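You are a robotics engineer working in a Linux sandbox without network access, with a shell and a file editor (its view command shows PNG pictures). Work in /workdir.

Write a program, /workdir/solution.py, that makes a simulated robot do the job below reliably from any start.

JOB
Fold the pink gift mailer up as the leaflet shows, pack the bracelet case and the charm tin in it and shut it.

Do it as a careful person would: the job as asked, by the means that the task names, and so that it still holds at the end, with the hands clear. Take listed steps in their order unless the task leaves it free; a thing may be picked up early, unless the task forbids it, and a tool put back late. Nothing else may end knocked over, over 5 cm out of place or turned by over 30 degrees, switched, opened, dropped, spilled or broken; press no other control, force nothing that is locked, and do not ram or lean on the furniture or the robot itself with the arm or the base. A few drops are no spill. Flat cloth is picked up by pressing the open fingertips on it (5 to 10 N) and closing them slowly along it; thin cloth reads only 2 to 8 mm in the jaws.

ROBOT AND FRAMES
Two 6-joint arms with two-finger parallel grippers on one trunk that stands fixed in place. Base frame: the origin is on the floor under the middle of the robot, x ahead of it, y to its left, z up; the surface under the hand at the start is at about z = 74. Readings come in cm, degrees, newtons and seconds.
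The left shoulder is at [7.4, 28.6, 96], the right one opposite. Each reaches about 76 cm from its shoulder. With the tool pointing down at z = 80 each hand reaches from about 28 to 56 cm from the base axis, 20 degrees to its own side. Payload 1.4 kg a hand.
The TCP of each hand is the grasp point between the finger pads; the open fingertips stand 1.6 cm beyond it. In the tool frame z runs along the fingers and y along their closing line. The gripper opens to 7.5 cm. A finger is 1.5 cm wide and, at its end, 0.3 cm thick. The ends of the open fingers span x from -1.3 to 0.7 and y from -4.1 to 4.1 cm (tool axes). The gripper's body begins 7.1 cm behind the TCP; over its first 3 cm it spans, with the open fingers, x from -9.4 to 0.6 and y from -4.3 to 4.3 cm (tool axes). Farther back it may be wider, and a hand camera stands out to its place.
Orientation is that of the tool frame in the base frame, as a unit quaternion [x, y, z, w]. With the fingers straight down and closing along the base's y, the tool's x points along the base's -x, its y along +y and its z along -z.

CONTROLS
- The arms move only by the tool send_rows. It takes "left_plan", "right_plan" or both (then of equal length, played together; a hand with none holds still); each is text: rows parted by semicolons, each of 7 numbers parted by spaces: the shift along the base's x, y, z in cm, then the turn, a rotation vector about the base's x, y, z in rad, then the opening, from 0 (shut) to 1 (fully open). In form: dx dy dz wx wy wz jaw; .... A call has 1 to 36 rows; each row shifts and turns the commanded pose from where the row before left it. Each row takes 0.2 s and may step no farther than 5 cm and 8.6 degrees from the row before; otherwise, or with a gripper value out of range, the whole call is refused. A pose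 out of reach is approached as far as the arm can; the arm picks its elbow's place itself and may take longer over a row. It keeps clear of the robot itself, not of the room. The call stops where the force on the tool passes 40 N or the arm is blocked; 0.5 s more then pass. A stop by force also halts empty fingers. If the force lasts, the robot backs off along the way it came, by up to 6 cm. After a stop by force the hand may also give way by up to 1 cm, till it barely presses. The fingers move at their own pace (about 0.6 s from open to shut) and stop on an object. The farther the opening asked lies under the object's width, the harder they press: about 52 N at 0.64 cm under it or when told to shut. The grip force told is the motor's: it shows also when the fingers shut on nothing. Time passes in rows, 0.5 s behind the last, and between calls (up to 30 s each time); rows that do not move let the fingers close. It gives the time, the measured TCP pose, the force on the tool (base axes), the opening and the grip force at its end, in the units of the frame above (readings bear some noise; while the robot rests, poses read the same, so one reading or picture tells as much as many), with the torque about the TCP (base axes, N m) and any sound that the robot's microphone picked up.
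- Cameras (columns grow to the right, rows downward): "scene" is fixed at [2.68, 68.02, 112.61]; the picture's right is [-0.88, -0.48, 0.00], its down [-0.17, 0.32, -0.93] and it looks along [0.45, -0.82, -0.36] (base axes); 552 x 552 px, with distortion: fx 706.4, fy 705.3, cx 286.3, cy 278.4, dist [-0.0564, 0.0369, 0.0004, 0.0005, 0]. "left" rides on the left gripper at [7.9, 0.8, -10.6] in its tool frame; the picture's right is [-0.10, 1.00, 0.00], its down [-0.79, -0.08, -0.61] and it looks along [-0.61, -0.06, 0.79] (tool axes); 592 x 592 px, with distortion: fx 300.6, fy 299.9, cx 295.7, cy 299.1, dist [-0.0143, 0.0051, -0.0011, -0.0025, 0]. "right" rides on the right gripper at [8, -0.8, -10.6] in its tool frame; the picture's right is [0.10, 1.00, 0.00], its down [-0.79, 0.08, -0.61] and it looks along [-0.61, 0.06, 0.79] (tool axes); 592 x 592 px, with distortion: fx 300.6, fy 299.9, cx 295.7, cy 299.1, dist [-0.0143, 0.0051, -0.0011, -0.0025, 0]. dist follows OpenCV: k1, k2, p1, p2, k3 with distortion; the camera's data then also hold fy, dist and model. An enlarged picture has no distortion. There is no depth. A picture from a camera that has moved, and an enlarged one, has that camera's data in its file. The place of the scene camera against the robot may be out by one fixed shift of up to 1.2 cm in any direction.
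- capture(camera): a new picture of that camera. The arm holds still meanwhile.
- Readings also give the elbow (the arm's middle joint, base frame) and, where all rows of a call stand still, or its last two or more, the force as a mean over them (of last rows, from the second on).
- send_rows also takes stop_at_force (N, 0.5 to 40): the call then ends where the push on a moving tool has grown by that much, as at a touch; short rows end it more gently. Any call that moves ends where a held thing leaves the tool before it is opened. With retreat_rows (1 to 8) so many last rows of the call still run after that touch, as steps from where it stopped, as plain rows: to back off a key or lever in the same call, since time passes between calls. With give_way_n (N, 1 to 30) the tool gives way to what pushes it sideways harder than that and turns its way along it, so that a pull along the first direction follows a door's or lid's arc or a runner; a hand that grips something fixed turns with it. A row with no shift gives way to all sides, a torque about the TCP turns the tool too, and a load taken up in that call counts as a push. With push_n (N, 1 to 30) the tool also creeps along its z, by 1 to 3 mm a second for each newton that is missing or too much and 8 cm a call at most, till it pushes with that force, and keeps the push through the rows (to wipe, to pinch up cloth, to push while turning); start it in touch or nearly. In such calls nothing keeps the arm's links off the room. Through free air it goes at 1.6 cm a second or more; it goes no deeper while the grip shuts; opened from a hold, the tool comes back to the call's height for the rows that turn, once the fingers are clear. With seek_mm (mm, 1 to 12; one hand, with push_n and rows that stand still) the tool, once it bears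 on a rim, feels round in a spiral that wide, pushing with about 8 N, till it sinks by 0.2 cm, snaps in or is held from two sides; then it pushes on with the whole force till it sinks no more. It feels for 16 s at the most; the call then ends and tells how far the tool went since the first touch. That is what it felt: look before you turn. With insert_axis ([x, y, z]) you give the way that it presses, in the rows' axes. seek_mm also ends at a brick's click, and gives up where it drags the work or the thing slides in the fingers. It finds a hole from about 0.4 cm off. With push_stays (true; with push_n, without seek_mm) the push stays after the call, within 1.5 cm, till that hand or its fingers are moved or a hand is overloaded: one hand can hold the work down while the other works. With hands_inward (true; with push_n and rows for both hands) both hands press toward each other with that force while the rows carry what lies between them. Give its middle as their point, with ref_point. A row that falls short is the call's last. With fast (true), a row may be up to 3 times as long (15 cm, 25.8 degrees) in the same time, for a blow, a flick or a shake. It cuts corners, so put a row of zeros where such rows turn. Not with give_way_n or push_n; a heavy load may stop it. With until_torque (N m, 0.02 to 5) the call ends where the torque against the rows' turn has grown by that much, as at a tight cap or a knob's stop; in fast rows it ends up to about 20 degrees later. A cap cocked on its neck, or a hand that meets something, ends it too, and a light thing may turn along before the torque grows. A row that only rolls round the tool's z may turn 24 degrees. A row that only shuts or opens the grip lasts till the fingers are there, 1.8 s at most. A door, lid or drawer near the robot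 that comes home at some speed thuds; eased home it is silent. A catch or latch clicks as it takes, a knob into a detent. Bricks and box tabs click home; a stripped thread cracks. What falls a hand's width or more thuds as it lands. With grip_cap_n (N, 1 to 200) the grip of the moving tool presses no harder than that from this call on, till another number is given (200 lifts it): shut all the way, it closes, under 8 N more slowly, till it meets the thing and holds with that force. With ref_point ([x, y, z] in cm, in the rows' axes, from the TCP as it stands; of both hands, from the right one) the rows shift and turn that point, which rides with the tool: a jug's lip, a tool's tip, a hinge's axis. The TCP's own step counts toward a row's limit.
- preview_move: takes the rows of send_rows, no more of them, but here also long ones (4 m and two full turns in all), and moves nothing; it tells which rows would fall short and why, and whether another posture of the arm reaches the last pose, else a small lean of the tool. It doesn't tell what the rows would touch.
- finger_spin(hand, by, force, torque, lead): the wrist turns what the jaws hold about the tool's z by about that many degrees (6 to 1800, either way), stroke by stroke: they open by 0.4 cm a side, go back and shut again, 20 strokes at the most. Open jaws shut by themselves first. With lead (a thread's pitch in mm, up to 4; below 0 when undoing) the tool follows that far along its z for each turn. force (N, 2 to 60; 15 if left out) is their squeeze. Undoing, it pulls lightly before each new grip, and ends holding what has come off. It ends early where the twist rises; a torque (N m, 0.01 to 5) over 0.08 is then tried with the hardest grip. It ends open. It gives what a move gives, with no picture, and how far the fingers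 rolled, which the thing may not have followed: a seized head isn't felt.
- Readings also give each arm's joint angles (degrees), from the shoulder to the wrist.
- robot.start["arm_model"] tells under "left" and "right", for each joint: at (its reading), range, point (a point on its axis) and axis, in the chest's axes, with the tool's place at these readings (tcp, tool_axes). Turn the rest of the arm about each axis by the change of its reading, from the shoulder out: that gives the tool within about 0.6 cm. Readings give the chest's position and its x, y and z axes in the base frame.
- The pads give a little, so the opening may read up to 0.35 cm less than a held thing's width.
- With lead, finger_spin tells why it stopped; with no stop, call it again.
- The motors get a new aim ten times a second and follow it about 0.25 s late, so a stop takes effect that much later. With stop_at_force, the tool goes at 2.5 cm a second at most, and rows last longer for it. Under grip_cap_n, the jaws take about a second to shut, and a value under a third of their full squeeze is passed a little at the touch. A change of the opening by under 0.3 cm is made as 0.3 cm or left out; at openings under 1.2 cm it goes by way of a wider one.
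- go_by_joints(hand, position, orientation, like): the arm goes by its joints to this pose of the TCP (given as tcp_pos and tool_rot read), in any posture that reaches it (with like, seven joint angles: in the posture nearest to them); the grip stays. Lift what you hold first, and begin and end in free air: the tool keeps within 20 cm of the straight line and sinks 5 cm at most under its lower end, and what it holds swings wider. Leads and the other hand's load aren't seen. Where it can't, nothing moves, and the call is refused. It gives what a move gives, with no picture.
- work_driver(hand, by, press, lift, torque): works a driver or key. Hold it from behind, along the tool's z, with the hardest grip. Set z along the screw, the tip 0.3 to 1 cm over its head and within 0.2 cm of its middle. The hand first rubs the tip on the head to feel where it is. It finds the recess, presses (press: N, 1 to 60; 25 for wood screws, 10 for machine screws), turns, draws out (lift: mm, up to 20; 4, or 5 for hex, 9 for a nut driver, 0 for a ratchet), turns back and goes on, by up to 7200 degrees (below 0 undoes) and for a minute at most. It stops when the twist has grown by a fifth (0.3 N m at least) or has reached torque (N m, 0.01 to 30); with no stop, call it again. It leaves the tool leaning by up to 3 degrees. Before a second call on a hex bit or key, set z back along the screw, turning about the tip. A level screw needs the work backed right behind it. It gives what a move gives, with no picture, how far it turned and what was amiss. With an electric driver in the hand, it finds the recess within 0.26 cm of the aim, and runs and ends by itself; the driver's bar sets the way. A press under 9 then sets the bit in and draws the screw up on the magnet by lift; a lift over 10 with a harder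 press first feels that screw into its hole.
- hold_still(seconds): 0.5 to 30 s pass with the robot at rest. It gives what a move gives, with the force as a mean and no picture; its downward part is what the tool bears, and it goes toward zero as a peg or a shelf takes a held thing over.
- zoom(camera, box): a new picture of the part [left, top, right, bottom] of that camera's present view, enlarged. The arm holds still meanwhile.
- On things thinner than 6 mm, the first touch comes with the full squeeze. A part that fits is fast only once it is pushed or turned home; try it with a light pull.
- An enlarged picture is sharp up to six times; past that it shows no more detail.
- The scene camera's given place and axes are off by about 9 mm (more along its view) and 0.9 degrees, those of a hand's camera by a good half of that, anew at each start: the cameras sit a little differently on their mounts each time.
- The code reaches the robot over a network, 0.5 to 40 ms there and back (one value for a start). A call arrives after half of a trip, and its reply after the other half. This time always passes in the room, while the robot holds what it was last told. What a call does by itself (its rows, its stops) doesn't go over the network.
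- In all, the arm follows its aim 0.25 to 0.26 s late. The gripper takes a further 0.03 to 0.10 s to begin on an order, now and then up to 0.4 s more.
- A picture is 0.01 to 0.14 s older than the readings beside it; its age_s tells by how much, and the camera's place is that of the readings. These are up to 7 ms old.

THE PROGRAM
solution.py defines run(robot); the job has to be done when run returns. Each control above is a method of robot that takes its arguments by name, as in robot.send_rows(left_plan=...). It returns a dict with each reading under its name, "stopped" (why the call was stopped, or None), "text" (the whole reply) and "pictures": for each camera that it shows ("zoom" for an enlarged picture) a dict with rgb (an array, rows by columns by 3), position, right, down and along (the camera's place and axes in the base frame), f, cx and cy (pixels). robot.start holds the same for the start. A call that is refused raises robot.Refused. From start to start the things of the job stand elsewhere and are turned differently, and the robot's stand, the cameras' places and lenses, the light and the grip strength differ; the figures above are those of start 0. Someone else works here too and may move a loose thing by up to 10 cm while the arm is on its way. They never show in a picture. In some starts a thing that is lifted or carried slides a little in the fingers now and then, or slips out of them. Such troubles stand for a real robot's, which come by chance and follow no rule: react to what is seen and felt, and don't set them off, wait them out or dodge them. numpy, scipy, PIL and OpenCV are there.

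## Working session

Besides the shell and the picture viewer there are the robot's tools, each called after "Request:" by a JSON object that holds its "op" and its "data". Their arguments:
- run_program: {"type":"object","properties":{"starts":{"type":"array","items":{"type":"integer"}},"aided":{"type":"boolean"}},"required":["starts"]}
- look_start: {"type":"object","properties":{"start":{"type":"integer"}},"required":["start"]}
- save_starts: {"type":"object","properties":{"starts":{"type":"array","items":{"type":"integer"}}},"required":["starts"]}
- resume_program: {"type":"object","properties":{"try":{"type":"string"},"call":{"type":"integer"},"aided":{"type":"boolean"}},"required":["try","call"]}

Start 0 reads:
t: 0.0
left_tcp_pos: [27.03, 4.51, 95.18]
left_tool_rot: [0.004, 1.0, -0.001, 0.003]
left_force: [0.0, 1.4, 0.0]
left_ft_torque: [0.02, 0.0, 0.0]
left_grip_width: 7.5
left_grasp_force: 0.1
left_joint angles: [45.2, 19.3, 0.0, 88.3, 72.0, 90.2, 44.7]
left_elbow: [13.61, 22.39, 120.89]
right_tcp_pos: [35.98, -26.42, 95.16]
right_tool_rot: [-0.004, 1.0, 0.004, 0.003]
right_force: [-0.7, 0.4, 0.2]
right_ft_torque: [0.01, -0.04, 0.02]
right_grip_width: 7.5
right_grasp_force: 0.1
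right_joint angles: [5.8, 15.9, 0.0, 92.7, 70.9, 89.5, 5.3]
right_elbow: [15.2, -29.09, 121.4]
chest position: [-0.01, 0.01, 96.0]
chest axes: [[1.0, -0.0002, 0.0], [0.0002, 1.0, 0.0], [0.0, 0.0, 1.0]]
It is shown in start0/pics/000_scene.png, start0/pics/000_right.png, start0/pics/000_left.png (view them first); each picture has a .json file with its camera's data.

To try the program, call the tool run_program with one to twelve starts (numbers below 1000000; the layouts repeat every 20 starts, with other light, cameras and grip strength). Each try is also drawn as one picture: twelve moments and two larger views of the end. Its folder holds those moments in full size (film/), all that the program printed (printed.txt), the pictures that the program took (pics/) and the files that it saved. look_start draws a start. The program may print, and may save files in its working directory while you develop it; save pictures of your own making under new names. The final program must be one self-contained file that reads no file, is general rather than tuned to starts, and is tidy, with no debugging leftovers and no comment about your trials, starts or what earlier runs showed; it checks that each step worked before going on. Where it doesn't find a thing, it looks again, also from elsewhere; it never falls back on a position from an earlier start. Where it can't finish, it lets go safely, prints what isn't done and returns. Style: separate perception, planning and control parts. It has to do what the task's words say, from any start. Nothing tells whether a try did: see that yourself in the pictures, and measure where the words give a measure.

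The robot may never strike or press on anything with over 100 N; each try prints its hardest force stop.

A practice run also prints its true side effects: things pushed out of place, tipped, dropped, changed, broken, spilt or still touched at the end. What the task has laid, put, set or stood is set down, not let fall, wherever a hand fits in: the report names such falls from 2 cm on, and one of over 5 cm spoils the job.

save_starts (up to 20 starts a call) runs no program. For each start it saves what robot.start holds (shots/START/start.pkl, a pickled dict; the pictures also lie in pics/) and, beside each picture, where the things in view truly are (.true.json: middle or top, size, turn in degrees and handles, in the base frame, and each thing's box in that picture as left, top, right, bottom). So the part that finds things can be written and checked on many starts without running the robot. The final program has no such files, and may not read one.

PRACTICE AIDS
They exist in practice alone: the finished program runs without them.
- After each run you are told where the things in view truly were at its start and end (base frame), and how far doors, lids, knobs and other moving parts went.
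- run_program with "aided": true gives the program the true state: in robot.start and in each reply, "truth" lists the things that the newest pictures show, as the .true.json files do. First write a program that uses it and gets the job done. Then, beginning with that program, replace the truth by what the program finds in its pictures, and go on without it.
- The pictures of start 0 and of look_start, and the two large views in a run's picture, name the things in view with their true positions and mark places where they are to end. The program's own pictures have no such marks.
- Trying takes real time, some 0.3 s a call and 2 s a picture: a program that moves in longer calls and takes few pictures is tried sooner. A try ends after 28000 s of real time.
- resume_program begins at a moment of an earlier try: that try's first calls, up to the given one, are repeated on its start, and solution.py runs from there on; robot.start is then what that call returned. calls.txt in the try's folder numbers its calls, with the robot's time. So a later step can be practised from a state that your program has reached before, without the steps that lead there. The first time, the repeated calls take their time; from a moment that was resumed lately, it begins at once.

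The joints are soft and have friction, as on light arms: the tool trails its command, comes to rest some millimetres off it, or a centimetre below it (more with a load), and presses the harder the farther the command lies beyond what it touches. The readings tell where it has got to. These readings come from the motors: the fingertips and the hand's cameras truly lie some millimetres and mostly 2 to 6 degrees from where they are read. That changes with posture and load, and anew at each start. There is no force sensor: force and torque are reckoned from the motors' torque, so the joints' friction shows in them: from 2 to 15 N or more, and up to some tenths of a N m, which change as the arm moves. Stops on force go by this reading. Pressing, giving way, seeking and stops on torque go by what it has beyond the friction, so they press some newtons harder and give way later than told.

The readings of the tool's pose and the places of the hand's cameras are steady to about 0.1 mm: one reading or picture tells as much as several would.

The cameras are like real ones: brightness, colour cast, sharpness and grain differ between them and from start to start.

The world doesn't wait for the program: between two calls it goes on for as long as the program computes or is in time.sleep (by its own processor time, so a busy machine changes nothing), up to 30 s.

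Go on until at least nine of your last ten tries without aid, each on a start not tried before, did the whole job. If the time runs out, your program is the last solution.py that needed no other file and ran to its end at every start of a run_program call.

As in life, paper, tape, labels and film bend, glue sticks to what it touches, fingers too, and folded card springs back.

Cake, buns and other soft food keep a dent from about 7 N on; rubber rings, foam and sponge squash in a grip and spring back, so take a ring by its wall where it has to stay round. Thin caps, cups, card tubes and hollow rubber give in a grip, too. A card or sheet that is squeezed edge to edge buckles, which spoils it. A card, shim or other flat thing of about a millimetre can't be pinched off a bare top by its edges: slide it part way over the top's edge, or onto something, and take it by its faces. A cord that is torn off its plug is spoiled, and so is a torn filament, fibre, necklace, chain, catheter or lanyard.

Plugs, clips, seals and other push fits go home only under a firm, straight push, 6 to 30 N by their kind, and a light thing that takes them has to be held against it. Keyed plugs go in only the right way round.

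```bash
cd /workdir; ls -laR . | head -50; cat start0/pics/*.json; nproc; free -g; python3 -V; pip list 2>/dev/null
```

```text
.:
total 16
drwxr-xr-x  4 agent agent 4096 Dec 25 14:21 .
drwxr-xr-x 22 root  root  4096 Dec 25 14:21 ..
drwxr-xr-x  2 agent agent 4096 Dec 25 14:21 pics
drwxr-xr-x  3 agent agent 4096 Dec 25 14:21 start0

./pics:
total 8
drwxr-xr-x 2 agent agent 4096 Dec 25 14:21 .
drwxr-xr-x 4 agent agent 4096 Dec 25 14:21 ..

./start0:
total 12
drwxr-xr-x 3 agent agent 4096 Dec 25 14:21 .
drwxr-xr-x 4 agent agent 4096 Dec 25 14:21 ..
drwxr-xr-x 2 agent agent 4096 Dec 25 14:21 pics

./start0/pics:
total 1412
drwxr-xr-x 2 agent agent   4096 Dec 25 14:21 .
drwxr-xr-x 3 agent agent   4096 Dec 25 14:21 ..
-rw-r--r-- 1 agent agent    277 Jan  1  1970 000_left.json
-rw-r--r-- 1 agent agent 478096 Jan  1  1970 000_left.png
-rw-r--r-- 1 agent agent    274 Jan  1  1970 000_right.json
-rw-r--r-- 1 agent agent 456236 Jan  1  1970 000_right.png
-rw-r--r-- 1 agent agent    272 Jan  1  1970 000_scene.json
-rw-r--r-- 1 agent agent 486062 Jan  1  1970 000_scene.png
{"position": [19.02, 5.34, 105.76], "right": [0.1036, 0.9946, -0.0024], "down": [0.7835, -0.0802, 0.6162], "along": [0.6128, -0.0658, -0.7876], "f": 300.6, "cx": 295.7, "cy": 299.1, "fy": 299.9, "dist": [-0.0143, 0.0051, -0.0011, -0.0025, 0], "model": "radial", "age_s": 0.025}{"position": [27.98, -27.41, 105.62], "right": [-0.1086, 0.9941, 0.0076], "down": [0.7826, 0.0808, 0.6173], "along": [0.613, 0.073, -0.7867], "f": 300.6, "cx": 295.7, "cy": 299.1, "fy": 299.9, "dist": [-0.0143, 0.0051, -0.0011, -0.0025, 0], "model": "radial", "age_s": 0.02}{"position": [2.68, 68.02, 112.61], "right": [-0.8767, -0.481, 0.0], "down": [-0.1737, 0.3165, -0.9325], "along": [0.4486, -0.8176, -0.3611], "f": 706.4, "cx": 286.3, "cy":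 278.4, "fy": 705.3, "dist": [-0.0564, 0.0369, 0.0004, 0.0005, 0], "model": "radial", "age_s": 0.05}2
               total        used        free      shared  buff/cache   available
Mem:               3           0           3           0           0           3
Swap:              0           0           0
Python 3.13.15
```

View /workdir/start0/pics/000_scene.png

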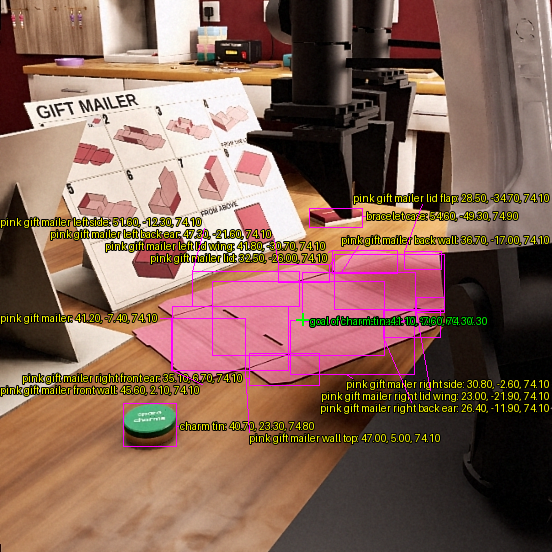

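View /workdir/start0/pics/000_right.png

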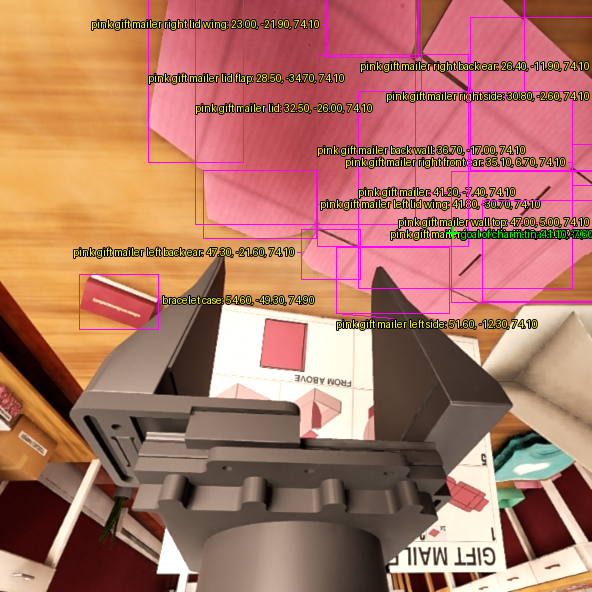

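View /workdir/start0/pics/000_left.png

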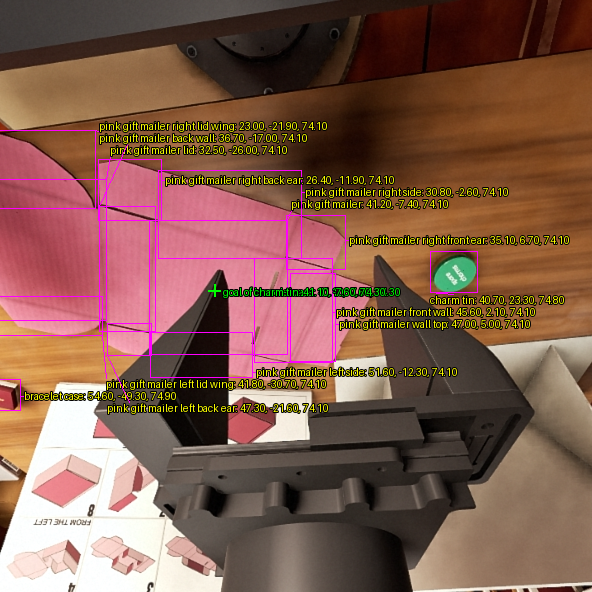

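Request:
{"op": "save_starts", "data": {"starts": [0,1,2,3,4,5,6,7,8,9,10,11,12,13,14,15,16,17,18,19]}}

```text
shots/0: start.pkl, pics/000_scene.true.json, pics/000_right.true.json, pics/000_left.true.json
shots/1: start.pkl, pics/000_scene.true.json, pics/000_right.true.json, pics/000_left.true.json
shots/2: start.pkl, pics/000_scene.true.json, pics/000_right.true.json, pics/000_left.true.json
shots/3: start.pkl, pics/000_scene.true.json, pics/000_right.true.json, pics/000_left.true.json
shots/4: start.pkl, pics/000_scene.true.json, pics/000_right.true.json, pics/000_left.true.json
shots/5: start.pkl, pics/000_scene.true.json, pics/000_right.true.json, pics/000_left.true.json
shots/6: start.pkl, pics/000_scene.true.json, pics/000_right.true.json, pics/000_left.true.json
shots/7: start.pkl, pics/000_scene.true.json, pics/000_right.true.json, pics/000_left.true.json
shots/8: start.pkl, pics/000_scene.true.json, pics/000_right.true.json, pics/000_left.true.json
shots/9: start.pkl, pics/000_scene.true.json, pics/000_right.true.json, pics/000_left.true.json
shots/10: start.pkl, pics/000_scene.true.json, pics/000_right.true.json, pics/000_left.true.json
shots/11: start.pkl, pics/000_scene.true.json, pics/000_right.true.json, pics/000_left.true.json
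shots/12: start.pkl, pics/000_scene.true.json, pics/000_right.true.json, pics/000_left.true.json
shots/13: start.pkl, pics/000_scene.true.json, pics/000_right.true.json, pics/000_left.true.json
shots/14: start.pkl, pics/000_scene.true.json, pics/000_right.true.json, pics/000_left.true.json
shots/15: start.pkl, pics/000_scene.true.json, pics/000_right.true.json, pics/000_left.true.json
shots/16: start.pkl, pics/000_scene.true.json, pics/000_right.true.json, pics/000_left.true.json
shots/17: start.pkl, pics/000_scene.true.json, pics/000_right.true.json, pics/000_left.true.json
shots/18: start.pkl, pics/000_scene.true.json, pics/000_right.true.json, pics/000_left.true.json
shots/19: start.pkl, pics/000_scene.true.json, pics/000_right.true.json, pics/000_left.true.json
```

```bash
cd /workdir; cat shots/0/pics/000_scene.true.json; echo; python3 -c "
import pickle,numpy as np
d=pickle.load(open('shots/0/start.pkl','rb'))
for k,v in d.items():
    if k=='pictures':
        for c,p in v.items(): print(c,{a:(b if a!='rgb' else b.shape) for a,b in p.items()})
    else: print(k,v)
"; python3 -c "import numpy,scipy,cv2,PIL;print(numpy.__version__,scipy.__version__,cv2.__version__,PIL.__version__)"; python3 -c "import matplotlib"; python3 -c "import mujoco"; which gcc g++
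```

```text
{"time_s": 0.0, "things": [{"name": "pink gift mailer", "centre": [41.2, -7.4, 74.1], "size": [17.3, 15.3, 0.3], "yaw": 155.0, "tilt": 0, "foot_top_z": [74.0, 74.3], "box": [212, 281, 384, 355]}, {"name": "bracelet case", "centre": [54.6, -49.3, 74.9], "size": [8.4, 5.4, 1.8], "yaw": -121.0, "tilt": 0, "foot_top_z": [74.0, 75.8], "box": [309, 208, 362, 227]}, {"name": "pink gift mailer inside", "top": [41.1, -7.6, 74.3], "size": [14.6, 11.6], "yaw": 155.0}, {"name": "charm tin", "centre": [40.7, 23.3, 74.8], "size": [5.0, 5.0, 1.7], "yaw": -142.0, "tilt": 0, "foot_top_z": [74.0, 75.7], "box": [123, 403, 176, 446]}, {"name": "pink gift mailer lid", "centre": [32.5, -26.0, 74.1], "moves": "turns", "axis": [-0.91, 0.42, 0.0], "pivot": [35.5, -19.5, 74.1], "now": 0.0, "shut_open": [90.0, 0.0], "box": [334, 254, 444, 309]}, {"name": "pink gift mailer left lid wing", "centre": [41.8, -30.7, 74.1], "handles": [[42.9, -32.8, 74.1]], "moves": "turns", "axis": [-0.42, -0.91, 0.0], "pivot": [39.9, -29.5, 74.1], "now": 0.0, "shut_open": [90.0, 0.0], "box": [332, 250, 397, 273]}, {"name": "pink gift mailer right front ear", "centre": [35.1, 6.7, 74.1], "handles": [[36.4, 8.6, 74.1]], "moves": "turns", "axis": [0.91, -0.42, 0.0], "pivot": [33.8, 4.1, 74.1], "now": -0.0, "shut_open": [90.0, 0.0], "box": [249, 353, 319, 385]}, {"name": "pink gift mailer right side", "centre": [30.8, -2.6, 74.1], "moves": "turns", "axis": [0.42, 0.91, 0.0], "pivot": [33.3, -3.8, 74.1], "now": -0.0, "shut_open": [90.0, 0.0], "box": [290, 320, 414, 374]}, {"name": "pink gift mailer back wall", "centre": [36.7, -17.0, 74.1], "moves": "turns", "axis": [-0.91, 0.42, 0.0], "pivot": [37.9, -14.4, 74.1], "now": -0.0, "shut_open": [90.0, 0.0], "box": [302, 272, 415, 321]}, {"name": "pink gift mailer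 lid flap", "centre": [28.5, -34.7, 74.1], "handles": [[27.8, -36.2, 74.1]], "moves": "turns", "axis": [-0.91, 0.42, 0.0], "pivot": [29.5, -32.5, 74.1], "now": 0.0, "shut_open": [90.0, 0.0], "box": [404, 251, 441, 269]}, {"name": "pink gift mailer left back ear", "centre": [47.3, -21.6, 74.1], "handles": [[45.3, -23.2, 74.1]], "moves": "turns", "axis": [-0.91, 0.42, 0.0], "pivot": [48.6, -19.0, 74.1], "now": 0.0, "shut_open": [90.0, 0.0], "box": [278, 264, 329, 282]}, {"name": "pink gift mailer right lid wing", "centre": [23.0, -21.9, 74.1], "handles": [[20.6, -22.4, 74.1]], "moves": "turns", "axis": [0.42, 0.91, 0.0], "pivot": [25.1, -22.6, 74.1], "now": 0.0, "shut_open": [90.0, 0.0], "box": [416, 297, 444, 312]}, {"name": "pink gift mailer right back ear", "centre": [26.4, -11.9, 74.1], "handles": [[25.9, -14.1, 74.1]], "moves": "turns", "axis": [-0.91, 0.42, 0.0], "pivot": [27.6, -9.2, 74.1], "now": 0.0, "shut_open": [90.0, 0.0], "box": [383, 310, 440, 337]}, {"name": "pink gift mailer front wall", "centre": [45.6, 2.1, 74.1], "moves": "turns", "axis": [0.91, -0.42, 0.0], "pivot": [44.4, -0.5, 74.1], "now": -0.0, "shut_open": [90.0, 0.0], "box": [172, 306, 288, 370]}, {"name": "pink gift mailer wall top", "centre": [47.0, 5.0, 74.1], "moves": "turns", "axis": [0.91, -0.42, 0.0], "pivot": [46.8, 4.7, 74.1], "now": -0.0, "shut_open": [90.0, 0.0], "box": [171, 318, 245, 370]}, {"name": "pink gift mailer left side", "centre": [51.6, -12.3, 74.1], "moves": "turns", "axis": [-0.42, -0.91, 0.0], "pivot": [49.0, -11.1, 74.1], "now": -0.0, "shut_open": [90.0, 0.0], "box": [192, 271, 299, 306]}]}
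stopped None
text t: 0.0
left_tcp_pos: [27.03, 4.51, 95.18]
left_tool_rot: [0.004, 1.0, -0.001, 0.003]
left_force: [0.0, 1.4, 0.0]
left_ft_torque: [0.02, 0.0, 0.0]
left_grip_width: 7.5
left_grasp_force: 0.1
left_joint angles: [45.2, 19.3, 0.0, 88.3, 72.0, 90.2, 44.7]
left_elbow: [13.61, 22.39, 120.89]
right_tcp_pos: [35.98, -26.42, 95.16]
right_tool_rot: [-0.004, 1.0, 0.004, 0.003]
right_force: [-0.7, 0.4, 0.2]
right_ft_torque: [0.01, -0.04, 0.02]
right_grip_width: 7.5
right_grasp_force: 0.1
right_joint angles: [5.8, 15.9, 0.0, 92.7, 70.9, 89.5, 5.3]
right_elbow: [15.2, -29.09, 121.4]
chest position: [-0.01, 0.01, 96.0]
chest axes: [[1.0, -0.0002, 0.0], [0.0002, 1.0, 0.0], [0.0, 0.0, 1.0]]
t 0.0
left_tcp_pos [27.03, 4.51, 95.18]
left_tool_rot [0.004, 1.0, -0.001, 0.003]
left_force [0.0, 1.4, 0.0]
left_ft_torque [0.02, 0.0, 0.0]
left_grip_width 7.5
left_grasp_force 0.1
left_joint angles [45.2, 19.3, 0.0, 88.3, 72.0, 90.2, 44.7]
left_elbow [13.61, 22.39, 120.89]
right_tcp_pos [35.98, -26.42, 95.16]
right_tool_rot [-0.004, 1.0, 0.004, 0.003]
right_force [-0.7, 0.4, 0.2]
right_ft_torque [0.01, -0.04, 0.02]
right_grip_width 7.5
right_grasp_force 0.1
right_joint angles [5.8, 15.9, 0.0, 92.7, 70.9, 89.5, 5.3]
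right_elbow [15.2, -29.09, 121.4]
chest position [-0.01, 0.01, 96.0]
chest axes [[1.0, -0.0002, 0.0], [0.0002, 1.0, 0.0], [0.0, 0.0, 1.0]]
scene {'position': array([  2.68,  68.02, 112.61]), 'right': array([-0.8767, -0.481 ,  0.    ]), 'down': array([-0.1737,  0.3165, -0.9325]), 'along': array([ 0.4486, -0.8176, -0.3611]), 'f': 706.4, 'cx': 286.3, 'cy': 278.4, 'fy': 705.3, 'dist': array([-0.0564,  0.0369,  0.0004,  0.0005,  0.    ]), 'model': 'radial', 'age_s': 0.05, 'rgb': (552, 552, 3)}
right {'position': array([ 27.98, -27.41, 105.62]), 'right': array([-0.1086,  0.9941,  0.0076]), 'down': array([0.7826, 0.0808, 0.6173]), 'along': array([ 0.613 ,  0.073 , -0.7867]), 'f': 300.6, 'cx': 295.7, 'cy': 299.1, 'fy': 299.9, 'dist': array([-0.0143,  0.0051, -0.0011, -0.0025,  0.    ]), 'model': 'radial', 'age_s': 0.02, 'rgb': (592, 592, 3)}
left {'position': array([ 19.02,   5.34, 105.76]), 'right': array([ 0.1036,  0.9946, -0.0024]), 'down': array([ 0.7835, -0.0802,  0.6162]), 'along': array([ 0.6128, -0.0658, -0.7876]), 'f': 300.6, 'cx': 295.7, 'cy': 299.1, 'fy': 299.9, 'dist': array([-0.0143,  0.0051, -0.0011, -0.0025,  0.    ]), 'model': 'radial', 'age_s': 0.025, 'rgb': (592, 592, 3)}
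arm_model {'left': {'at': [45.15, 19.28, 0.0, 88.31, 72.04, 90.17, 44.67], 'range': [[-148.0, 173.0], [-88.0, 118.0], [0.0, 0.0], [2.0, 175.0], [-88.0, 88.0], [2.0, 178.0], [-118.0, 118.0]], 'point': [[6.0, 30.0, -4.09], [7.41, 28.58, 0.0], [7.41, 28.58, 0.0], [13.55, 22.4, 24.92], [31.3, 4.56, 23.24], [34.12, 1.72, 15.86], [31.36, 4.51, 12.31]], 'axis': [[0.0, 0.0, -1.0], [0.709, 0.7052, 0.0], [0.0, 0.0, 0.0], [0.709, 0.7052, 0.0], [0.709, 0.7052, 0.0], [0.7052, -0.709, 0.0066], [-0.0067, 0.0027, 1.0]], 'slides': [False, False, False, False, False, False, False], 'tcp': [27.05, 4.52, -0.82], 'tool_axes': [[-0.9999, 0.0084, -0.0067], [0.0084, 1.0, -0.0026], [0.0067, -0.0027, -1.0]]}, 'right': {'at': [5.8, 15.94, 0.0, 92.72, 70.86, 89.54, 5.29], 'range': [[-148.0, 173.0], [-88.0, 118.0], [0.0, 0.0], [2.0, 175.0], [-88.0, 88.0], [2.0, 178.0], [-118.0, 118.0]], 'point': [[6.0, -30.0, -4.09], [7.99, -29.8, 0.0], [7.99, -29.8, 0.0], [15.2, -29.06, 25.38], [40.21, -26.52, 23.23], [44.2, -26.12, 15.86], [40.29, -26.49, 12.3]], 'axis': [[0.0, 0.0, 1.0], [-0.1011, 0.9949, 0.0], [0.0, 0.0, 0.0], [-0.1011, 0.9949, 0.0], [-0.1011, 0.9949, 0.0], [-0.9948, -0.1011, -0.0082], [0.0073, 0.0087, -0.9999]], 'slides': [False, False, False, False, False, False, False], 'tcp': [35.99, -26.41, -0.83], 'tool_axes': [[-0.9999, -0.009, -0.0074], [-0.0091, 0.9999, 0.0087], [0.0073, 0.0087, -0.9999]]}}
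2.3.5 1.16.1 4.12.0 12.3.0Traceback (most recent call last):
  File "<string>", line 1, in <module>
    import matplotlib
ModuleNotFoundError: No module named 'matplotlib'
which: no gcc in (/usr/local/sbin:/usr/local/bin:/usr/sbin:/usr/bin:/sbin:/bin)
which: no g++ in (/usr/local/sbin:/usr/local/bin:/usr/sbin:/usr/bin:/sbin:/bin)
```

View /workdir/shots/0/pics/000_scene.png

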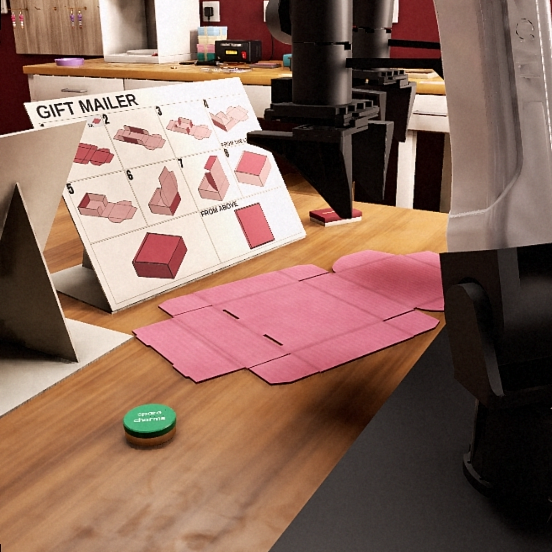

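```bash
cd /workdir; python3 -c "import mujoco; print(mujoco.__version__)"; python3 -c "
import cv2,numpy as np
for cam in ['scene','left','right']:
    ims=[cv2.resize(cv2.imread(f'shots/{i}/pics/000_{cam}.png'),(400,400),interpolation=cv2.INTER_AREA) for i in range(20)]
    for i,im in enumerate(ims): cv2.putText(im,str(i),(5,25),0,0.9,(0,255,255),2)
    cv2.imwrite(f'/tmp/m_{cam}.png',np.vstack([np.hstack(ims[r*5:r*5+5]) for r in range(4)]))
"
python3 -c "
import json
for i in range(20):
    T={}
    for c in ['scene','left','right']:
        for t in json.load(open(f'shots/{i}/pics/000_{c}.true.json'))['things']: T[t['name']]=t
    print(i,[(n,T[n]['centre'],T[n]['size'],T[n]['yaw']) for n in T if not n.startswith('pink gift mailer ')], len(T), T['pink gift mailer inside']['size'])
"
```

```text
3.10.0
0 [('pink gift mailer', [41.2, -7.4, 74.1], [17.3, 15.3, 0.3], 155.0), ('bracelet case', [54.6, -49.3, 74.9], [8.4, 5.4, 1.8], -121.0), ('charm tin', [40.7, 23.3, 74.8], [5.0, 5.0, 1.7], -142.0)] 16 [14.6, 11.6]
1 [('pink gift mailer', [43.4, 15.3, 74.1], [17.3, 15.3, 0.3], -151.0), ('bracelet case', [40.1, -24.5, 74.9], [8.4, 5.4, 1.8], -21.0), ('charm tin', [55.4, 52.8, 74.8], [5.0, 5.0, 1.7], -21.0)] 9 [14.6, 11.6]
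2 [('pink gift mailer', [33.1, -1.0, 74.1], [17.3, 15.3, 0.3], -155.0), ('bracelet case', [47.1, -41.9, 74.9], [8.4, 5.4, 1.8], -172.0), ('charm tin', [32.8, 29.1, 74.8], [5.0, 5.0, 1.7], -162.0)] 16 [14.6, 11.6]
3 [('pink gift mailer', [31.2, 3.2, 74.1], [17.3, 15.3, 0.3], -170.0), ('bracelet case', [27.3, -44.3, 74.9], [8.4, 5.4, 1.8], -169.0), ('charm tin', [39.5, 42.3, 74.8], [5.0, 5.0, 1.7], -172.0)] 16 [14.6, 11.6]
4 [('pink gift mailer', [45.8, 0.4, 74.1], [17.3, 15.3, 0.3], 177.0), ('bracelet case', [65.1, -44.0, 74.9], [8.4, 5.4, 1.8], 55.0), ('charm tin', [39.6, 29.4, 74.8], [5.0, 5.0, 1.7], -91.0)] 16 [14.6, 11.6]
5 [('pink gift mailer', [36.6, 1.1, 74.1], [17.3, 15.3, 0.3], 158.0), ('bracelet case', [42.3, -43.4, 74.9], [8.4, 5.4, 1.8], 80.0), ('charm tin', [35.3, 30.6, 74.8], [5.0, 5.0, 1.7], 37.0)] 16 [14.6, 11.6]
6 [('pink gift mailer', [41.1, 7.3, 74.1], [17.3, 15.3, 0.3], -169.0), ('bracelet case', [29.4, -34.8, 74.9], [8.4, 5.4, 1.8], -98.0), ('charm tin', [39.3, 37.0, 74.8], [5.0, 5.0, 1.7], 120.0)] 16 [14.6, 11.6]
7 [('pink gift mailer', [35.2, -0.4, 74.1], [17.3, 15.3, 0.3], 179.0), ('bracelet case', [34.2, -41.2, 74.9], [8.4, 5.4, 1.8], -102.0), ('charm tin', [48.4, 16.8, 74.8], [5.0, 5.0, 1.7], 94.0), ('mailer leaflet', [67.3, -10.3, 87.3], [42.0, 19.3, 26.5], -90.0)] 16 [14.6, 11.6]
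8 [('pink gift mailer', [40.2, -0.7, 74.1], [17.3, 15.3, 0.3], 165.0), ('bracelet case', [47.4, -38.5, 74.9], [8.4, 5.4, 1.8], -92.0), ('charm tin', [50.2, 30.3, 74.8], [5.0, 5.0, 1.7], 99.0)] 16 [14.6, 11.6]
9 [('pink gift mailer', [38.3, -3.0, 74.1], [17.3, 15.3, 0.3], -162.0), ('bracelet case', [35.7, -51.6, 74.9], [8.4, 5.4, 1.8], -10.0), ('charm tin', [46.4, 22.8, 74.8], [5.0, 5.0, 1.7], -176.0)] 16 [14.6, 11.6]
10 [('pink gift mailer', [32.3, 10.9, 74.1], [17.3, 15.3, 0.3], 173.0), ('bracelet case', [34.4, -29.5, 74.9], [8.4, 5.4, 1.8], -153.0), ('charm tin', [32.4, 39.2, 74.8], [5.0, 5.0, 1.7], 90.0)] 16 [14.6, 11.6]
11 [('pink gift mailer', [32.3, -1.7, 74.1], [17.3, 15.3, 0.3], 168.0), ('bracelet case', [36.0, -46.5, 74.9], [8.4, 5.4, 1.8], 1.0), ('charm tin', [25.7, 30.0, 74.8], [5.0, 5.0, 1.7], -16.0), ('mailer leaflet', [59.0, -23.9, 87.3], [42.0, 19.3, 26.5], -96.0)] 16 [14.6, 11.6]
12 [('pink gift mailer', [45.3, 4.5, 74.1], [17.3, 15.3, 0.3], 160.0), ('bracelet case', [61.5, -47.0, 74.9], [8.4, 5.4, 1.8], 59.0), ('charm tin', [42.8, 44.7, 74.8], [5.0, 5.0, 1.7], 98.0)] 16 [14.6, 11.6]
13 [('pink gift mailer', [36.3, -1.9, 74.1], [17.3, 15.3, 0.3], -170.0), ('bracelet case', [45.0, -59.0, 74.9], [8.4, 5.4, 1.8], -133.0), ('charm tin', [22.8, 24.7, 74.8], [5.0, 5.0, 1.7], 17.0)] 16 [14.6, 11.6]
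14 [('pink gift mailer', [38.2, 3.9, 74.1], [17.3, 15.3, 0.3], 177.0), ('bracelet case', [41.8, -40.7, 74.9], [8.4, 5.4, 1.8], 24.0), ('charm tin', [38.3, 33.7, 74.8], [5.0, 5.0, 1.7], -66.0)] 16 [14.6, 11.6]
15 [('pink gift mailer', [42.7, 2.5, 74.1], [17.3, 15.3, 0.3], 169.0), ('bracelet case', [48.2, -43.5, 74.9], [8.4, 5.4, 1.8], -16.0), ('charm tin', [41.7, 36.6, 74.8], [5.0, 5.0, 1.7], -91.0)] 16 [14.6, 11.6]
16 [('pink gift mailer', [39.7, 8.4, 74.1], [17.3, 15.3, 0.3], -173.0), ('bracelet case', [46.2, -36.7, 74.9], [8.4, 5.4, 1.8], -113.0), ('charm tin', [35.6, 41.0, 74.8], [5.0, 5.0, 1.7], -71.0)] 16 [14.6, 11.6]
17 [('pink gift mailer', [33.8, 0.1, 74.1], [17.3, 15.3, 0.3], 151.0), ('bracelet case', [38.8, -32.7, 74.9], [8.4, 5.4, 1.8], -11.0), ('charm tin', [46.5, 37.7, 74.8], [5.0, 5.0, 1.7], -3.0)] 16 [14.6, 11.6]
18 [('pink gift mailer', [40.1, 6.6, 74.1], [17.3, 15.3, 0.3], -159.0), ('bracelet case', [49.4, -37.7, 74.9], [8.4, 5.4, 1.8], -57.0), ('charm tin', [45.1, 40.9, 74.8], [5.0, 5.0, 1.7], 63.0)] 13 [14.6, 11.6]
19 [('pink gift mailer', [47.6, 19.2, 74.1], [17.3, 15.3, 0.3], -166.0), ('bracelet case', [48.6, -23.4, 74.9], [8.4, 5.4, 1.8], -150.0), ('charm tin', [52.7, 47.3, 74.8], [5.0, 5.0, 1.7], 142.0)] 16 [14.6, 11.6]
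```

View /tmp/m_scene.png

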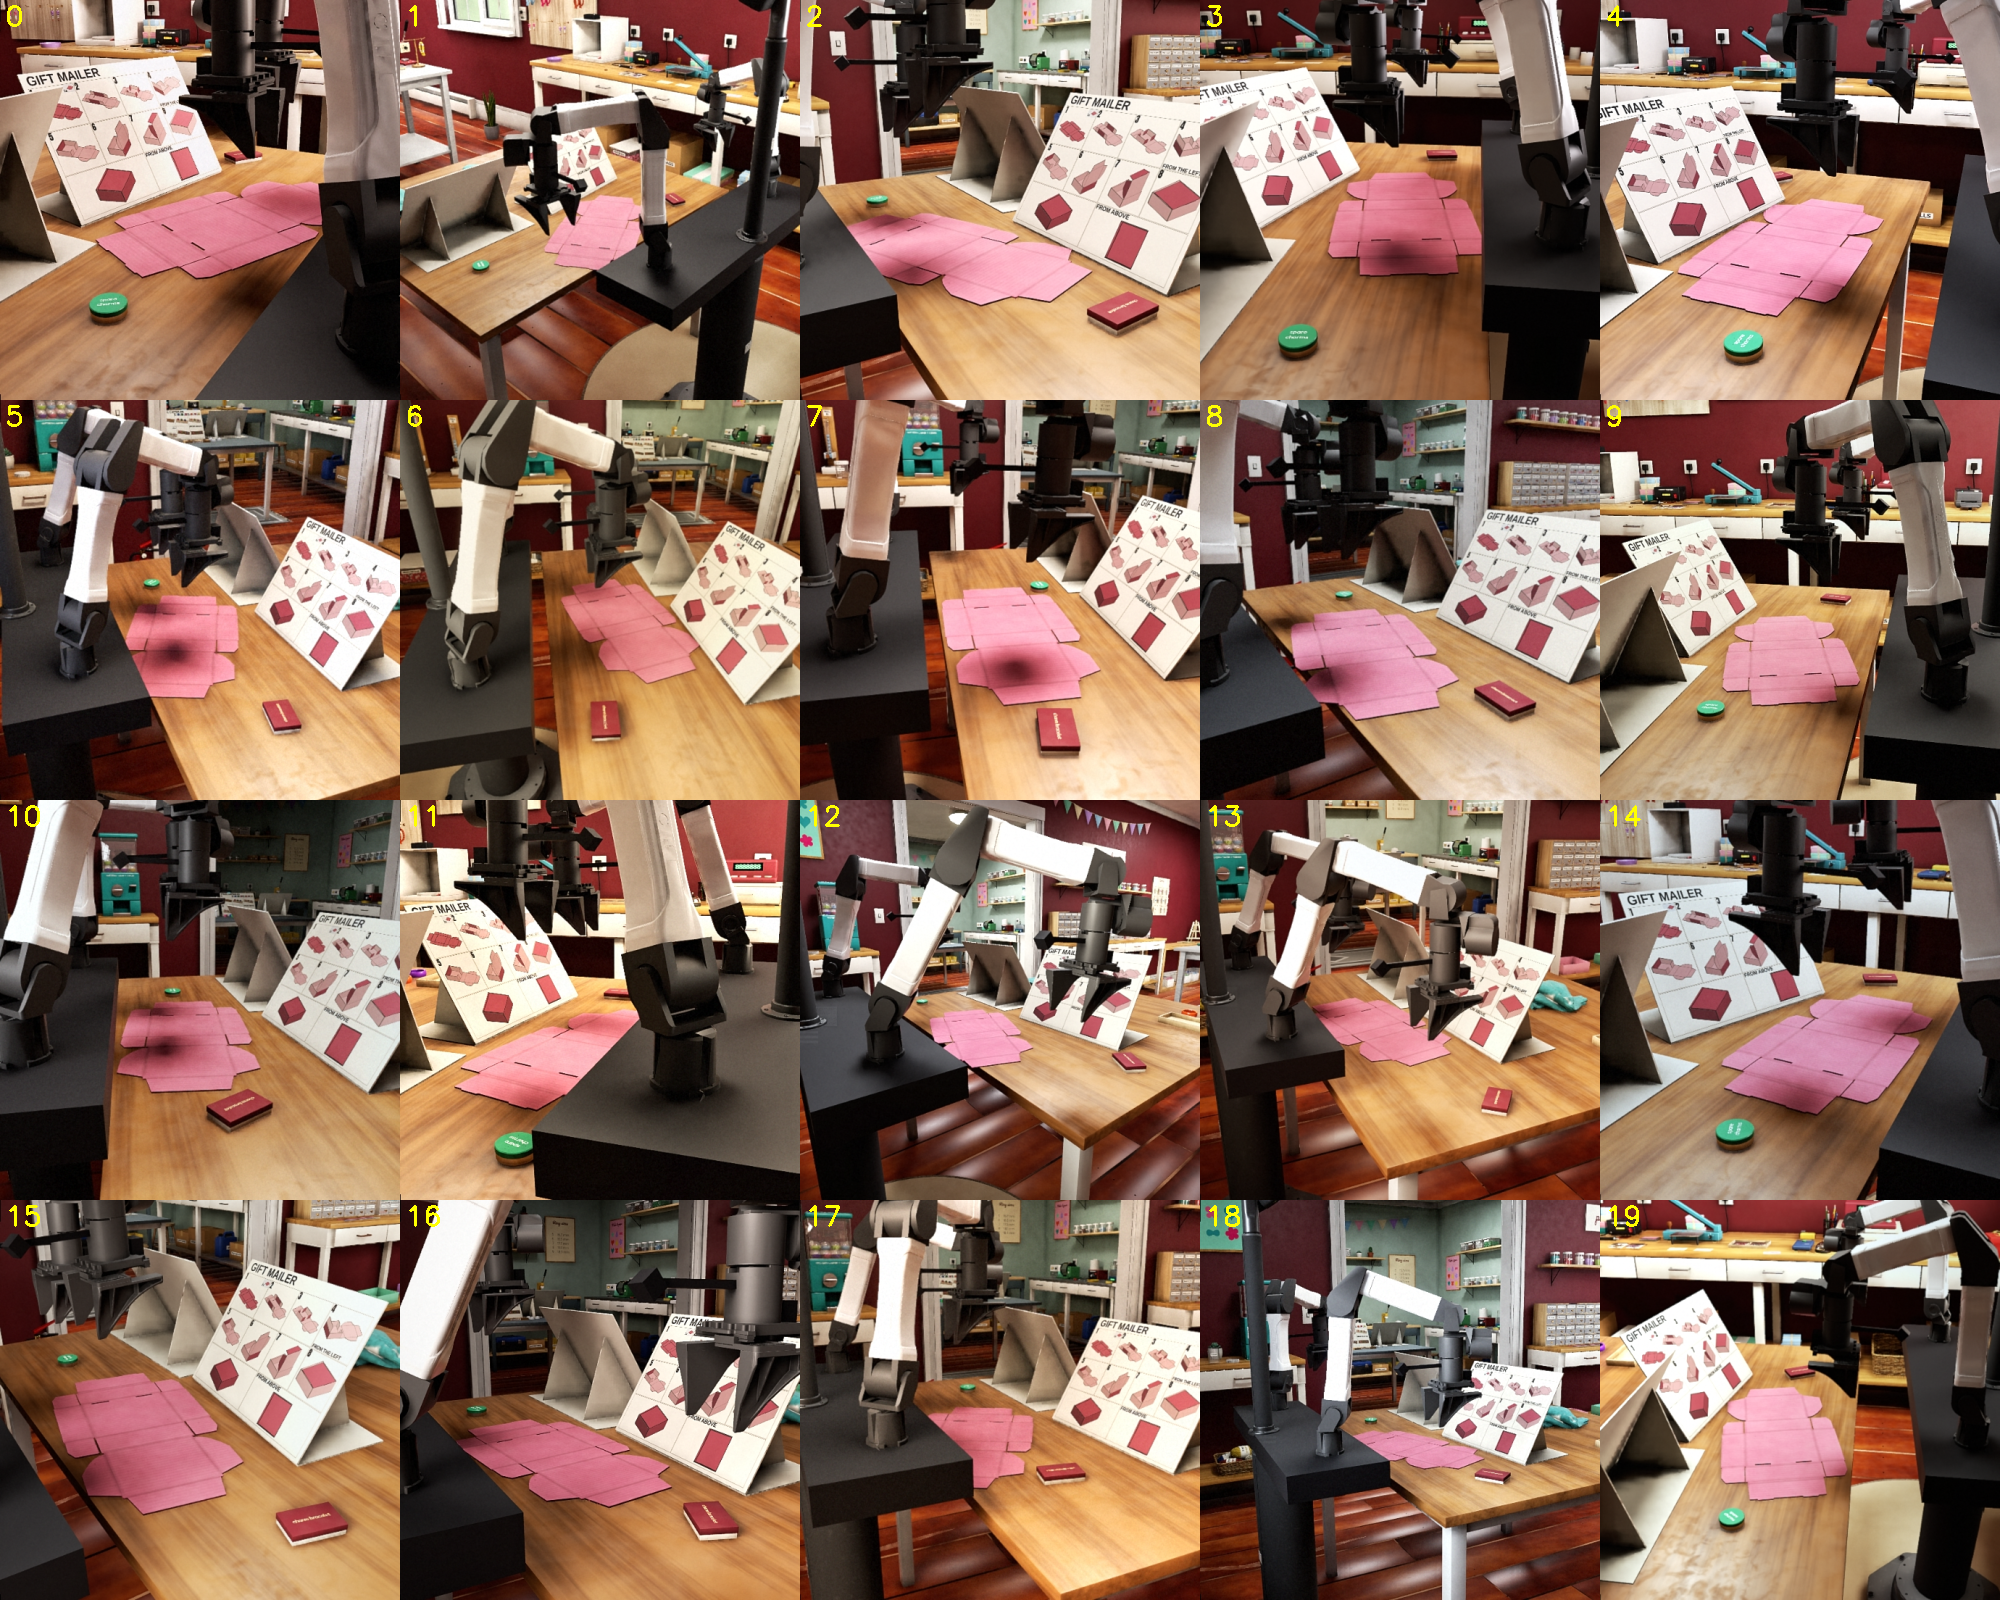

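```bash
cd /workdir; cat > solution.py <<'E'
import cv2, numpy as np
def run(robot):
    def z(name, box, cam='scene'):
        r = robot.zoom(camera=cam, box=box)
        p = r['pictures']['zoom']
        print(name, p['rgb'].shape, {k: v for k, v in p.items() if k != 'rgb'})
    print([a for a in dir(robot) if not a.startswith('_')])
    z('all', [270, 80, 552, 362])
    z('a', [320, 100, 440, 220])
    z('b', [410, 110, 530, 230])
    z('c', [310, 170, 430, 290])
    z('d', [400, 190, 520, 310])
    z('e', [290, 230, 490, 430])
    print(robot.start['truth'])
E
```

```text
(no output)
```

Request:
{"op": "run_program", "data": {"starts": [15], "aided": true}}

```text
start 15: the program ran to its end; ended at 0 s after 6 calls; force stops 0; side effects: none; picture: runs/002_start15/film.png
truly, at the start (base frame, cm): pink gift mailer middle [42.7, 2.5, 74.1], turned 169.0 degrees; bracelet case middle [48.2, -43.5, 74.9], turned -16.0 degrees; pink gift mailer inside top [42.7, 2.4, 74.3], turned 169.0 degrees; charm tin middle [41.7, 36.6, 74.8], turned -91.0 degrees; pink gift mailer right front ear middle [33.4, 14.8, 74.1], turned to -0.0 degrees (shut 90.0, open 0.0); pink gift mailer right side middle [31.4, 4.8, 74.1], turned to -0.0 degrees (shut 90.0, open 0.0); pink gift mailer front wall middle [44.8, 12.9, 74.1], turned to -0.0 degrees (shut 90.0, open 0.0); pink gift mailer right lid wing middle [28.5, -15.9, 74.1], turned to 0.0 degrees (shut 90.0, open 0.0); pink gift mailer wall top middle [45.4, 16.0, 74.1], turned to -0.0 degrees (shut 90.0, open 0.0); pink gift mailer right back ear middle [29.4, -5.3, 74.1], turned to 0.0 degrees (shut 90.0, open 0.0); pink gift mailer inner wall middle [46.0, 19.1, 74.1], turned to -0.0 degrees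 (shut 90.0, open 0.0); pink gift mailer lid middle [38.7, -17.6, 74.1], turned to 0.0 degrees (shut 90.0, open 0.0); pink gift mailer back wall middle [40.7, -7.8, 74.1], turned to -0.0 degrees (shut 90.0, open 0.0); pink gift mailer lid flap middle [36.9, -27.0, 74.1], turned to 0.0 degrees (shut 90.0, open 0.0); pink gift mailer left lid wing middle [48.8, -19.9, 74.1], turned to 0.0 degrees (shut 90.0, open 0.0); pink gift mailer left front ear middle [56.0, 10.4, 74.1], turned to -0.0 degrees (shut 90.0, open 0.0)
truly, at the end (base frame, cm): pink gift mailer middle [42.7, 2.5, 74.1], turned 169.0 degrees; bracelet case middle [48.2, -43.5, 74.9], turned -16.0 degrees; pink gift mailer inside top [42.7, 2.4, 74.3], turned 169.0 degrees; charm tin middle [41.7, 36.6, 74.8], turned -91.0 degrees; pink gift mailer right front ear middle [33.4, 14.8, 74.1], turned to -0.0 degrees (shut 90.0, open 0.0); pink gift mailer right side middle [31.4, 4.8, 74.1], turned to -0.0 degrees (shut 90.0, open 0.0); pink gift mailer front wall middle [44.8, 12.9, 74.1], turned to -0.0 degrees (shut 90.0, open 0.0); pink gift mailer right lid wing middle [28.5, -15.9, 74.1], turned to 0.0 degrees (shut 90.0, open 0.0); pink gift mailer wall top middle [45.4, 16.0, 74.1], turned to -0.0 degrees (shut 90.0, open 0.0); pink gift mailer right back ear middle [29.4, -5.3, 74.1], turned to 0.0 degrees (shut 90.0, open 0.0); pink gift mailer inner wall middle [46.0, 19.1, 74.1], turned to -0.0 degrees (shut 90.0, open 0.0); pink gift mailer lid middle [38.7, -17.6, 74.1], turned to 0.0 degrees (shut 90.0, open 0.0); pink gift mailer back wall middle [40.7, -7.8, 74.1], turned to -0.0 degrees (shut 90.0, open 0.0); pink gift mailer lid flap middle [36.9, -27.0, 74.1], turned to 0.0 degrees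 (shut 90.0, open 0.0); pink gift mailer left lid wing middle [48.8, -19.9, 74.1], turned to 0.0 degrees (shut 90.0, open 0.0); pink gift mailer left front ear middle [56.0, 10.4, 74.1], turned to -0.0 degrees (shut 90.0, open 0.0)
truly, parts that move: pink gift mailer right front ear turns from 90 (shut) to 0 (open) degrees: -0 at the start, -0 to -0 on the way, -0 at the end; pink gift mailer right side turns from 90 (shut) to 0 (open) degrees: -0 at the start, -0 to -0 on the way, -0 at the end; pink gift mailer front wall turns from 90 (shut) to 0 (open) degrees: -0 at the start, -0 to -0 on the way, -0 at the end; pink gift mailer right lid wing turns from 90 (shut) to 0 (open) degrees: 0 at the start, 0 to 0 on the way, 0 at the end; pink gift mailer wall top turns from 90 (shut) to 0 (open) degrees: -0 at the start, -0 to -0 on the way, -0 at the end; pink gift mailer right back ear turns from 90 (shut) to 0 (open) degrees: 0 at the start, 0 to 0 on the way, 0 at the end; pink gift mailer inner wall turns from 90 (shut) to 0 (open) degrees: -0 at the start, -0 to -0 on the way, -0 at the end; pink gift mailer lid turns from 90 (shut) to 0 (open) degrees: 0 at the start, 0 to 0 on the way, 0 at the end
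tilt': 0, 'foot_top_z': [74.0, 75.7]}, {'name': 'pink gift mailer right front ear', 'centre': [33.4, 14.8, 74.1], 'handles': [[34.3, 17.0, 74.1]], 'moves': 'turns', 'axis': [0.98, -0.19, 0.0], 'pivot': [32.8, 12.0, 74.1], 'now': -0.0, 'shut_open': [90.0, 0.0]}, {'name': 'pink gift mailer right side', 'centre': [31.4, 4.8, 74.1], 'moves': 'turns', 'axis': [0.19, 0.98, 0.0], 'pivot': [34.2, 4.2, 74.1], 'now': -0.0, 'shut_open': [90.0, 0.0]}, {'name': 'pink gift mailer front wall', 'centre': [44.8, 12.9, 74.1], 'moves': 'turns', 'axis': [0.98, -0.19, 0.0], 'pivot': [44.2, 10.0, 74.1], 'now': -0.0, 'shut_open': [90.0, 0.0]}, {'name': 'pink gift mailer right lid wing', 'centre': [28.5, -15.9, 74.1], 'handles': [[26.3, -16.9, 74.1]], 'moves': 'turns', 'axis': [0.19, 0.98, 0.0], 'pivot': [30.7, -16.0, 74.1], 'now': 0.0, 'shut_open': [90.0, 0.0]}, {'name': 'pink gift mailer wall top', 'centre': [45.4, 16.0, 74.1], 'moves': 'turns', 'axis': [0.98, -0.19, 0.0], 'pivot': [45.3, 15.6, 74.1], 'now': -0.0, 'shut_open': [90.0, 0.0]}, {'name': 'pink gift mailer right back ear', 'centre': [29.4, -5.3, 74.1], 'handles': [[29.4, -7.6, 74.1]], 'moves': 'turns', 'axis': [-0.98, 0.19, 0.0], 'pivot': [29.9, -2.4, 74.1], 'now': 0.0, 'shut_open': [90.0, 0.0]}, {'name': 'pink gift mailer inner wall', 'centre': [46.0, 19.1, 74.1], 'handles': [[46.4, 21.0, 74.1]], 'moves': 'turns', 'axis': [0.98, -0.19, 0.0], 'pivot': [45.4, 16.3, 74.1], 'now': -0.0, 'shut_open': [90.0, 0.0]}, {'name': 'pink gift mailer lid', 'centre': [38.7, -17.6, 74.1], 'moves': 'turns', 'axis': [-0.98, 0.19, 0.0], 'pivot': [40.1, -10.6, 74.1], 'now': 0.0, 'shut_open': [90.0, 0.0]}, {'name': 'pink gift mailer back wall', 'centre': [40.7, -7.8, 74.1], 'moves': 'turns', 'axis': [-0.98, 0.19, 0.0], 'pivot': [41.2, -5.0, 74.1], 'now':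 -0.0, 'shut_open': [90.0, 0.0]}, {'name': 'pink gift mailer lid flap', 'centre': [36.9, -27.0, 74.1], 'handles': [[36.6, -28.6, 74.1]], 'moves': 'turns', 'axis': [-0.98, 0.19, 0.0], 'pivot': [37.3, -24.6, 74.1], 'now': 0.0, 'shut_open': [90.0, 0.0]}, {'name': 'pink gift mailer left lid wing', 'centre': [48.8, -19.9, 74.1], 'handles': [[50.5, -21.7, 74.1]], 'moves': 'turns', 'axis': [-0.19, -0.98, 0.0], 'pivot': [46.8, -19.2, 74.1], 'now': 0.0, 'shut_open': [90.0, 0.0]}, {'name': 'pink gift mailer left front ear', 'centre': [56.0, 10.4, 74.1], 'handles': [[55.3, 12.8, 74.1]], 'moves': 'turns', 'axis': [0.98, -0.19, 0.0], 'pivot': [55.5, 7.5, 74.1], 'now': -0.0, 'shut_open': [90.0, 0.0]}]
```

```bash
cd /workdir; ls runs/002_start15 runs/002_start15/*; head -c 2500 runs/002_start15/printed.txt; cat runs/002_start15/calls.txt
```

```text
runs/002_start15/calls.txt
runs/002_start15/film.png
runs/002_start15/printed.txt
runs/002_start15/solution.py

runs/002_start15:
calls.txt
film
film.png
pics
printed.txt
solution.py

runs/002_start15/film:
00_0s.png
01_0s.png
02_0s.png
03_0s.png
04_0s.png
05_0s.png
06_0s.png
07_0s.png
08_0s.png
09_0s.png
10_0s.png
11_0s.png

runs/002_start15/pics:
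000_left.json
000_left.png
000_right.json
000_right.png
000_scene.json
000_scene.png
001_zoom.json
001_zoom.png
002_zoom.json
002_zoom.png
003_zoom.json
003_zoom.png
004_zoom.json
004_zoom.png
005_zoom.json
005_zoom.png
006_zoom.json
006_zoom.png
['Refused', 'start']
all (552, 552, 3) {'position': array([  3.97, -83.99, 120.32]), 'right': array([ 0.8396, -0.5432,  0.    ]), 'down': array([-0.2372, -0.3667, -0.8996]), 'along': array([ 0.4886,  0.7553, -0.4367]), 'f': 1367.2, 'cx': 31.9, 'cy': 388.8, 'age_s': 0.021}
a (552, 552, 3) {'position': array([  3.97, -83.99, 120.32]), 'right': array([ 0.8396, -0.5432,  0.    ]), 'down': array([-0.2372, -0.3667, -0.8996]), 'along': array([ 0.4886,  0.7553, -0.4367]), 'f': 3217.4, 'cx': -152.8, 'cy': 818.5, 'age_s': 0.041}
b (552, 552, 3) {'position': array([  3.97, -83.99, 120.32]), 'right': array([ 0.8396, -0.5432,  0.    ]), 'down': array([-0.2372, -0.3667, -0.8996]), 'along': array([ 0.4886,  0.7553, -0.4367]), 'f': 3199.5, 'cx': -561.2, 'cy': 771.3, 'age_s': 0.028}
c (552, 552, 3) {'position': array([  3.97, -83.99, 120.32]), 'right': array([ 0.8396, -0.5432,  0.    ]), 'down': array([-0.2372, -0.3667, -0.8996]), 'along': array([ 0.4886,  0.7553, -0.4367]), 'f': 3233.1, 'cx': -108.3, 'cy': 498.5, 'age_s': 0.038}
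d (552, 552, 3) {'position': array([  3.97, -83.99, 120.32]), 'right': array([ 0.8396, -0.5432,  0.    ]), 'down': array([-0.2372, -0.3667, -0.8996]), 'along': array([ 0.4886,  0.7553, -0.4367]), 'f': 3215.2, 'cx': -518.2, 'cy': 406.4, 'age_s': 0.024}
e (552, 552, 3) {'position': array([  3.97, -83.99, 120.32]), 'right': array([ 0.8396, -0.5432,  0.    ]), 'down': array([-0.2372, -0.3667, -0.8996]), 'along': array([ 0.4886,  0.7553, -0.4367]), 'f': 1935.0, 'cx': -10.0, 'cy': 133.4, 'age_s': 0.044}
[{'name': 'pink gift mailer', 'centre': [42.7, 2.5, 74.1], 'size': [17.3, 15.3, 0.3], 'yaw': 169.0, 'tilt': 0, 'foot_top_z': [74.0, 74.3]}, {'name': 'bracelet case', 'centre': [48.2, -43.5, 74.9], 'size': [8.4, 5.4, 1.8], 'yaw': -16.0, 'tilt': 0, 'foot_top_z': [74.0, 75.8]}, {'name': 'pink gift mailer inside', 'top': [42.7, 2.4, 74.3], 'size': [14.6, 11.6], 'yaw': 169.0}, {'name': 'charm tin', 'centre': [41.7, 36.6, 74.8], 'size': [5.0, 5.0, 1.7], 'yaw': -91.0, 'tilt': 0, 'foot_top_z': [74.0, 75.7]}, {'name': 'pink gift mailer right front ear', 'centre': [33.4, 14.8, 74.1], 'handles': [[34.3, 17.0, 74.1]], 'moves': 'turns', 'axis': [0.98, -0.19, 0.0], 'pivot': [32.8, 12.0, 74.1], 'now': -0.0, 'shut_open': [90.0, 0.0]}, {'name': 'pink gift mailer right side', 'centre': [31.4, 4.8, 74.1], 'moves': 'turns', 'axis': [0.19, 0.98, 0.0], 'pivot': [34.2, 4.2, 74.1], 'now': -0.0, 'shut_open': [90.0, 0.0]}, {'name': 'pink gift mailer front wall', 'centre': [44.8, 1 0.0 s zoom
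2 0.1 s zoom
3 0.1 s zoom
4 0.1 s zoom
5 0.1 s zoom
6 0.1 s zoom
```

```bash
cd /workdir; python3 -c "
import cv2,numpy as np
ims=[cv2.imread(f'runs/002_start15/pics/00{i}_zoom.png') for i in range(1,7)]
cv2.imwrite('/tmp/a.png',np.vstack([np.hstack(ims[:3]),np.hstack(ims[3:])]))"
```

```text
(no output)
```

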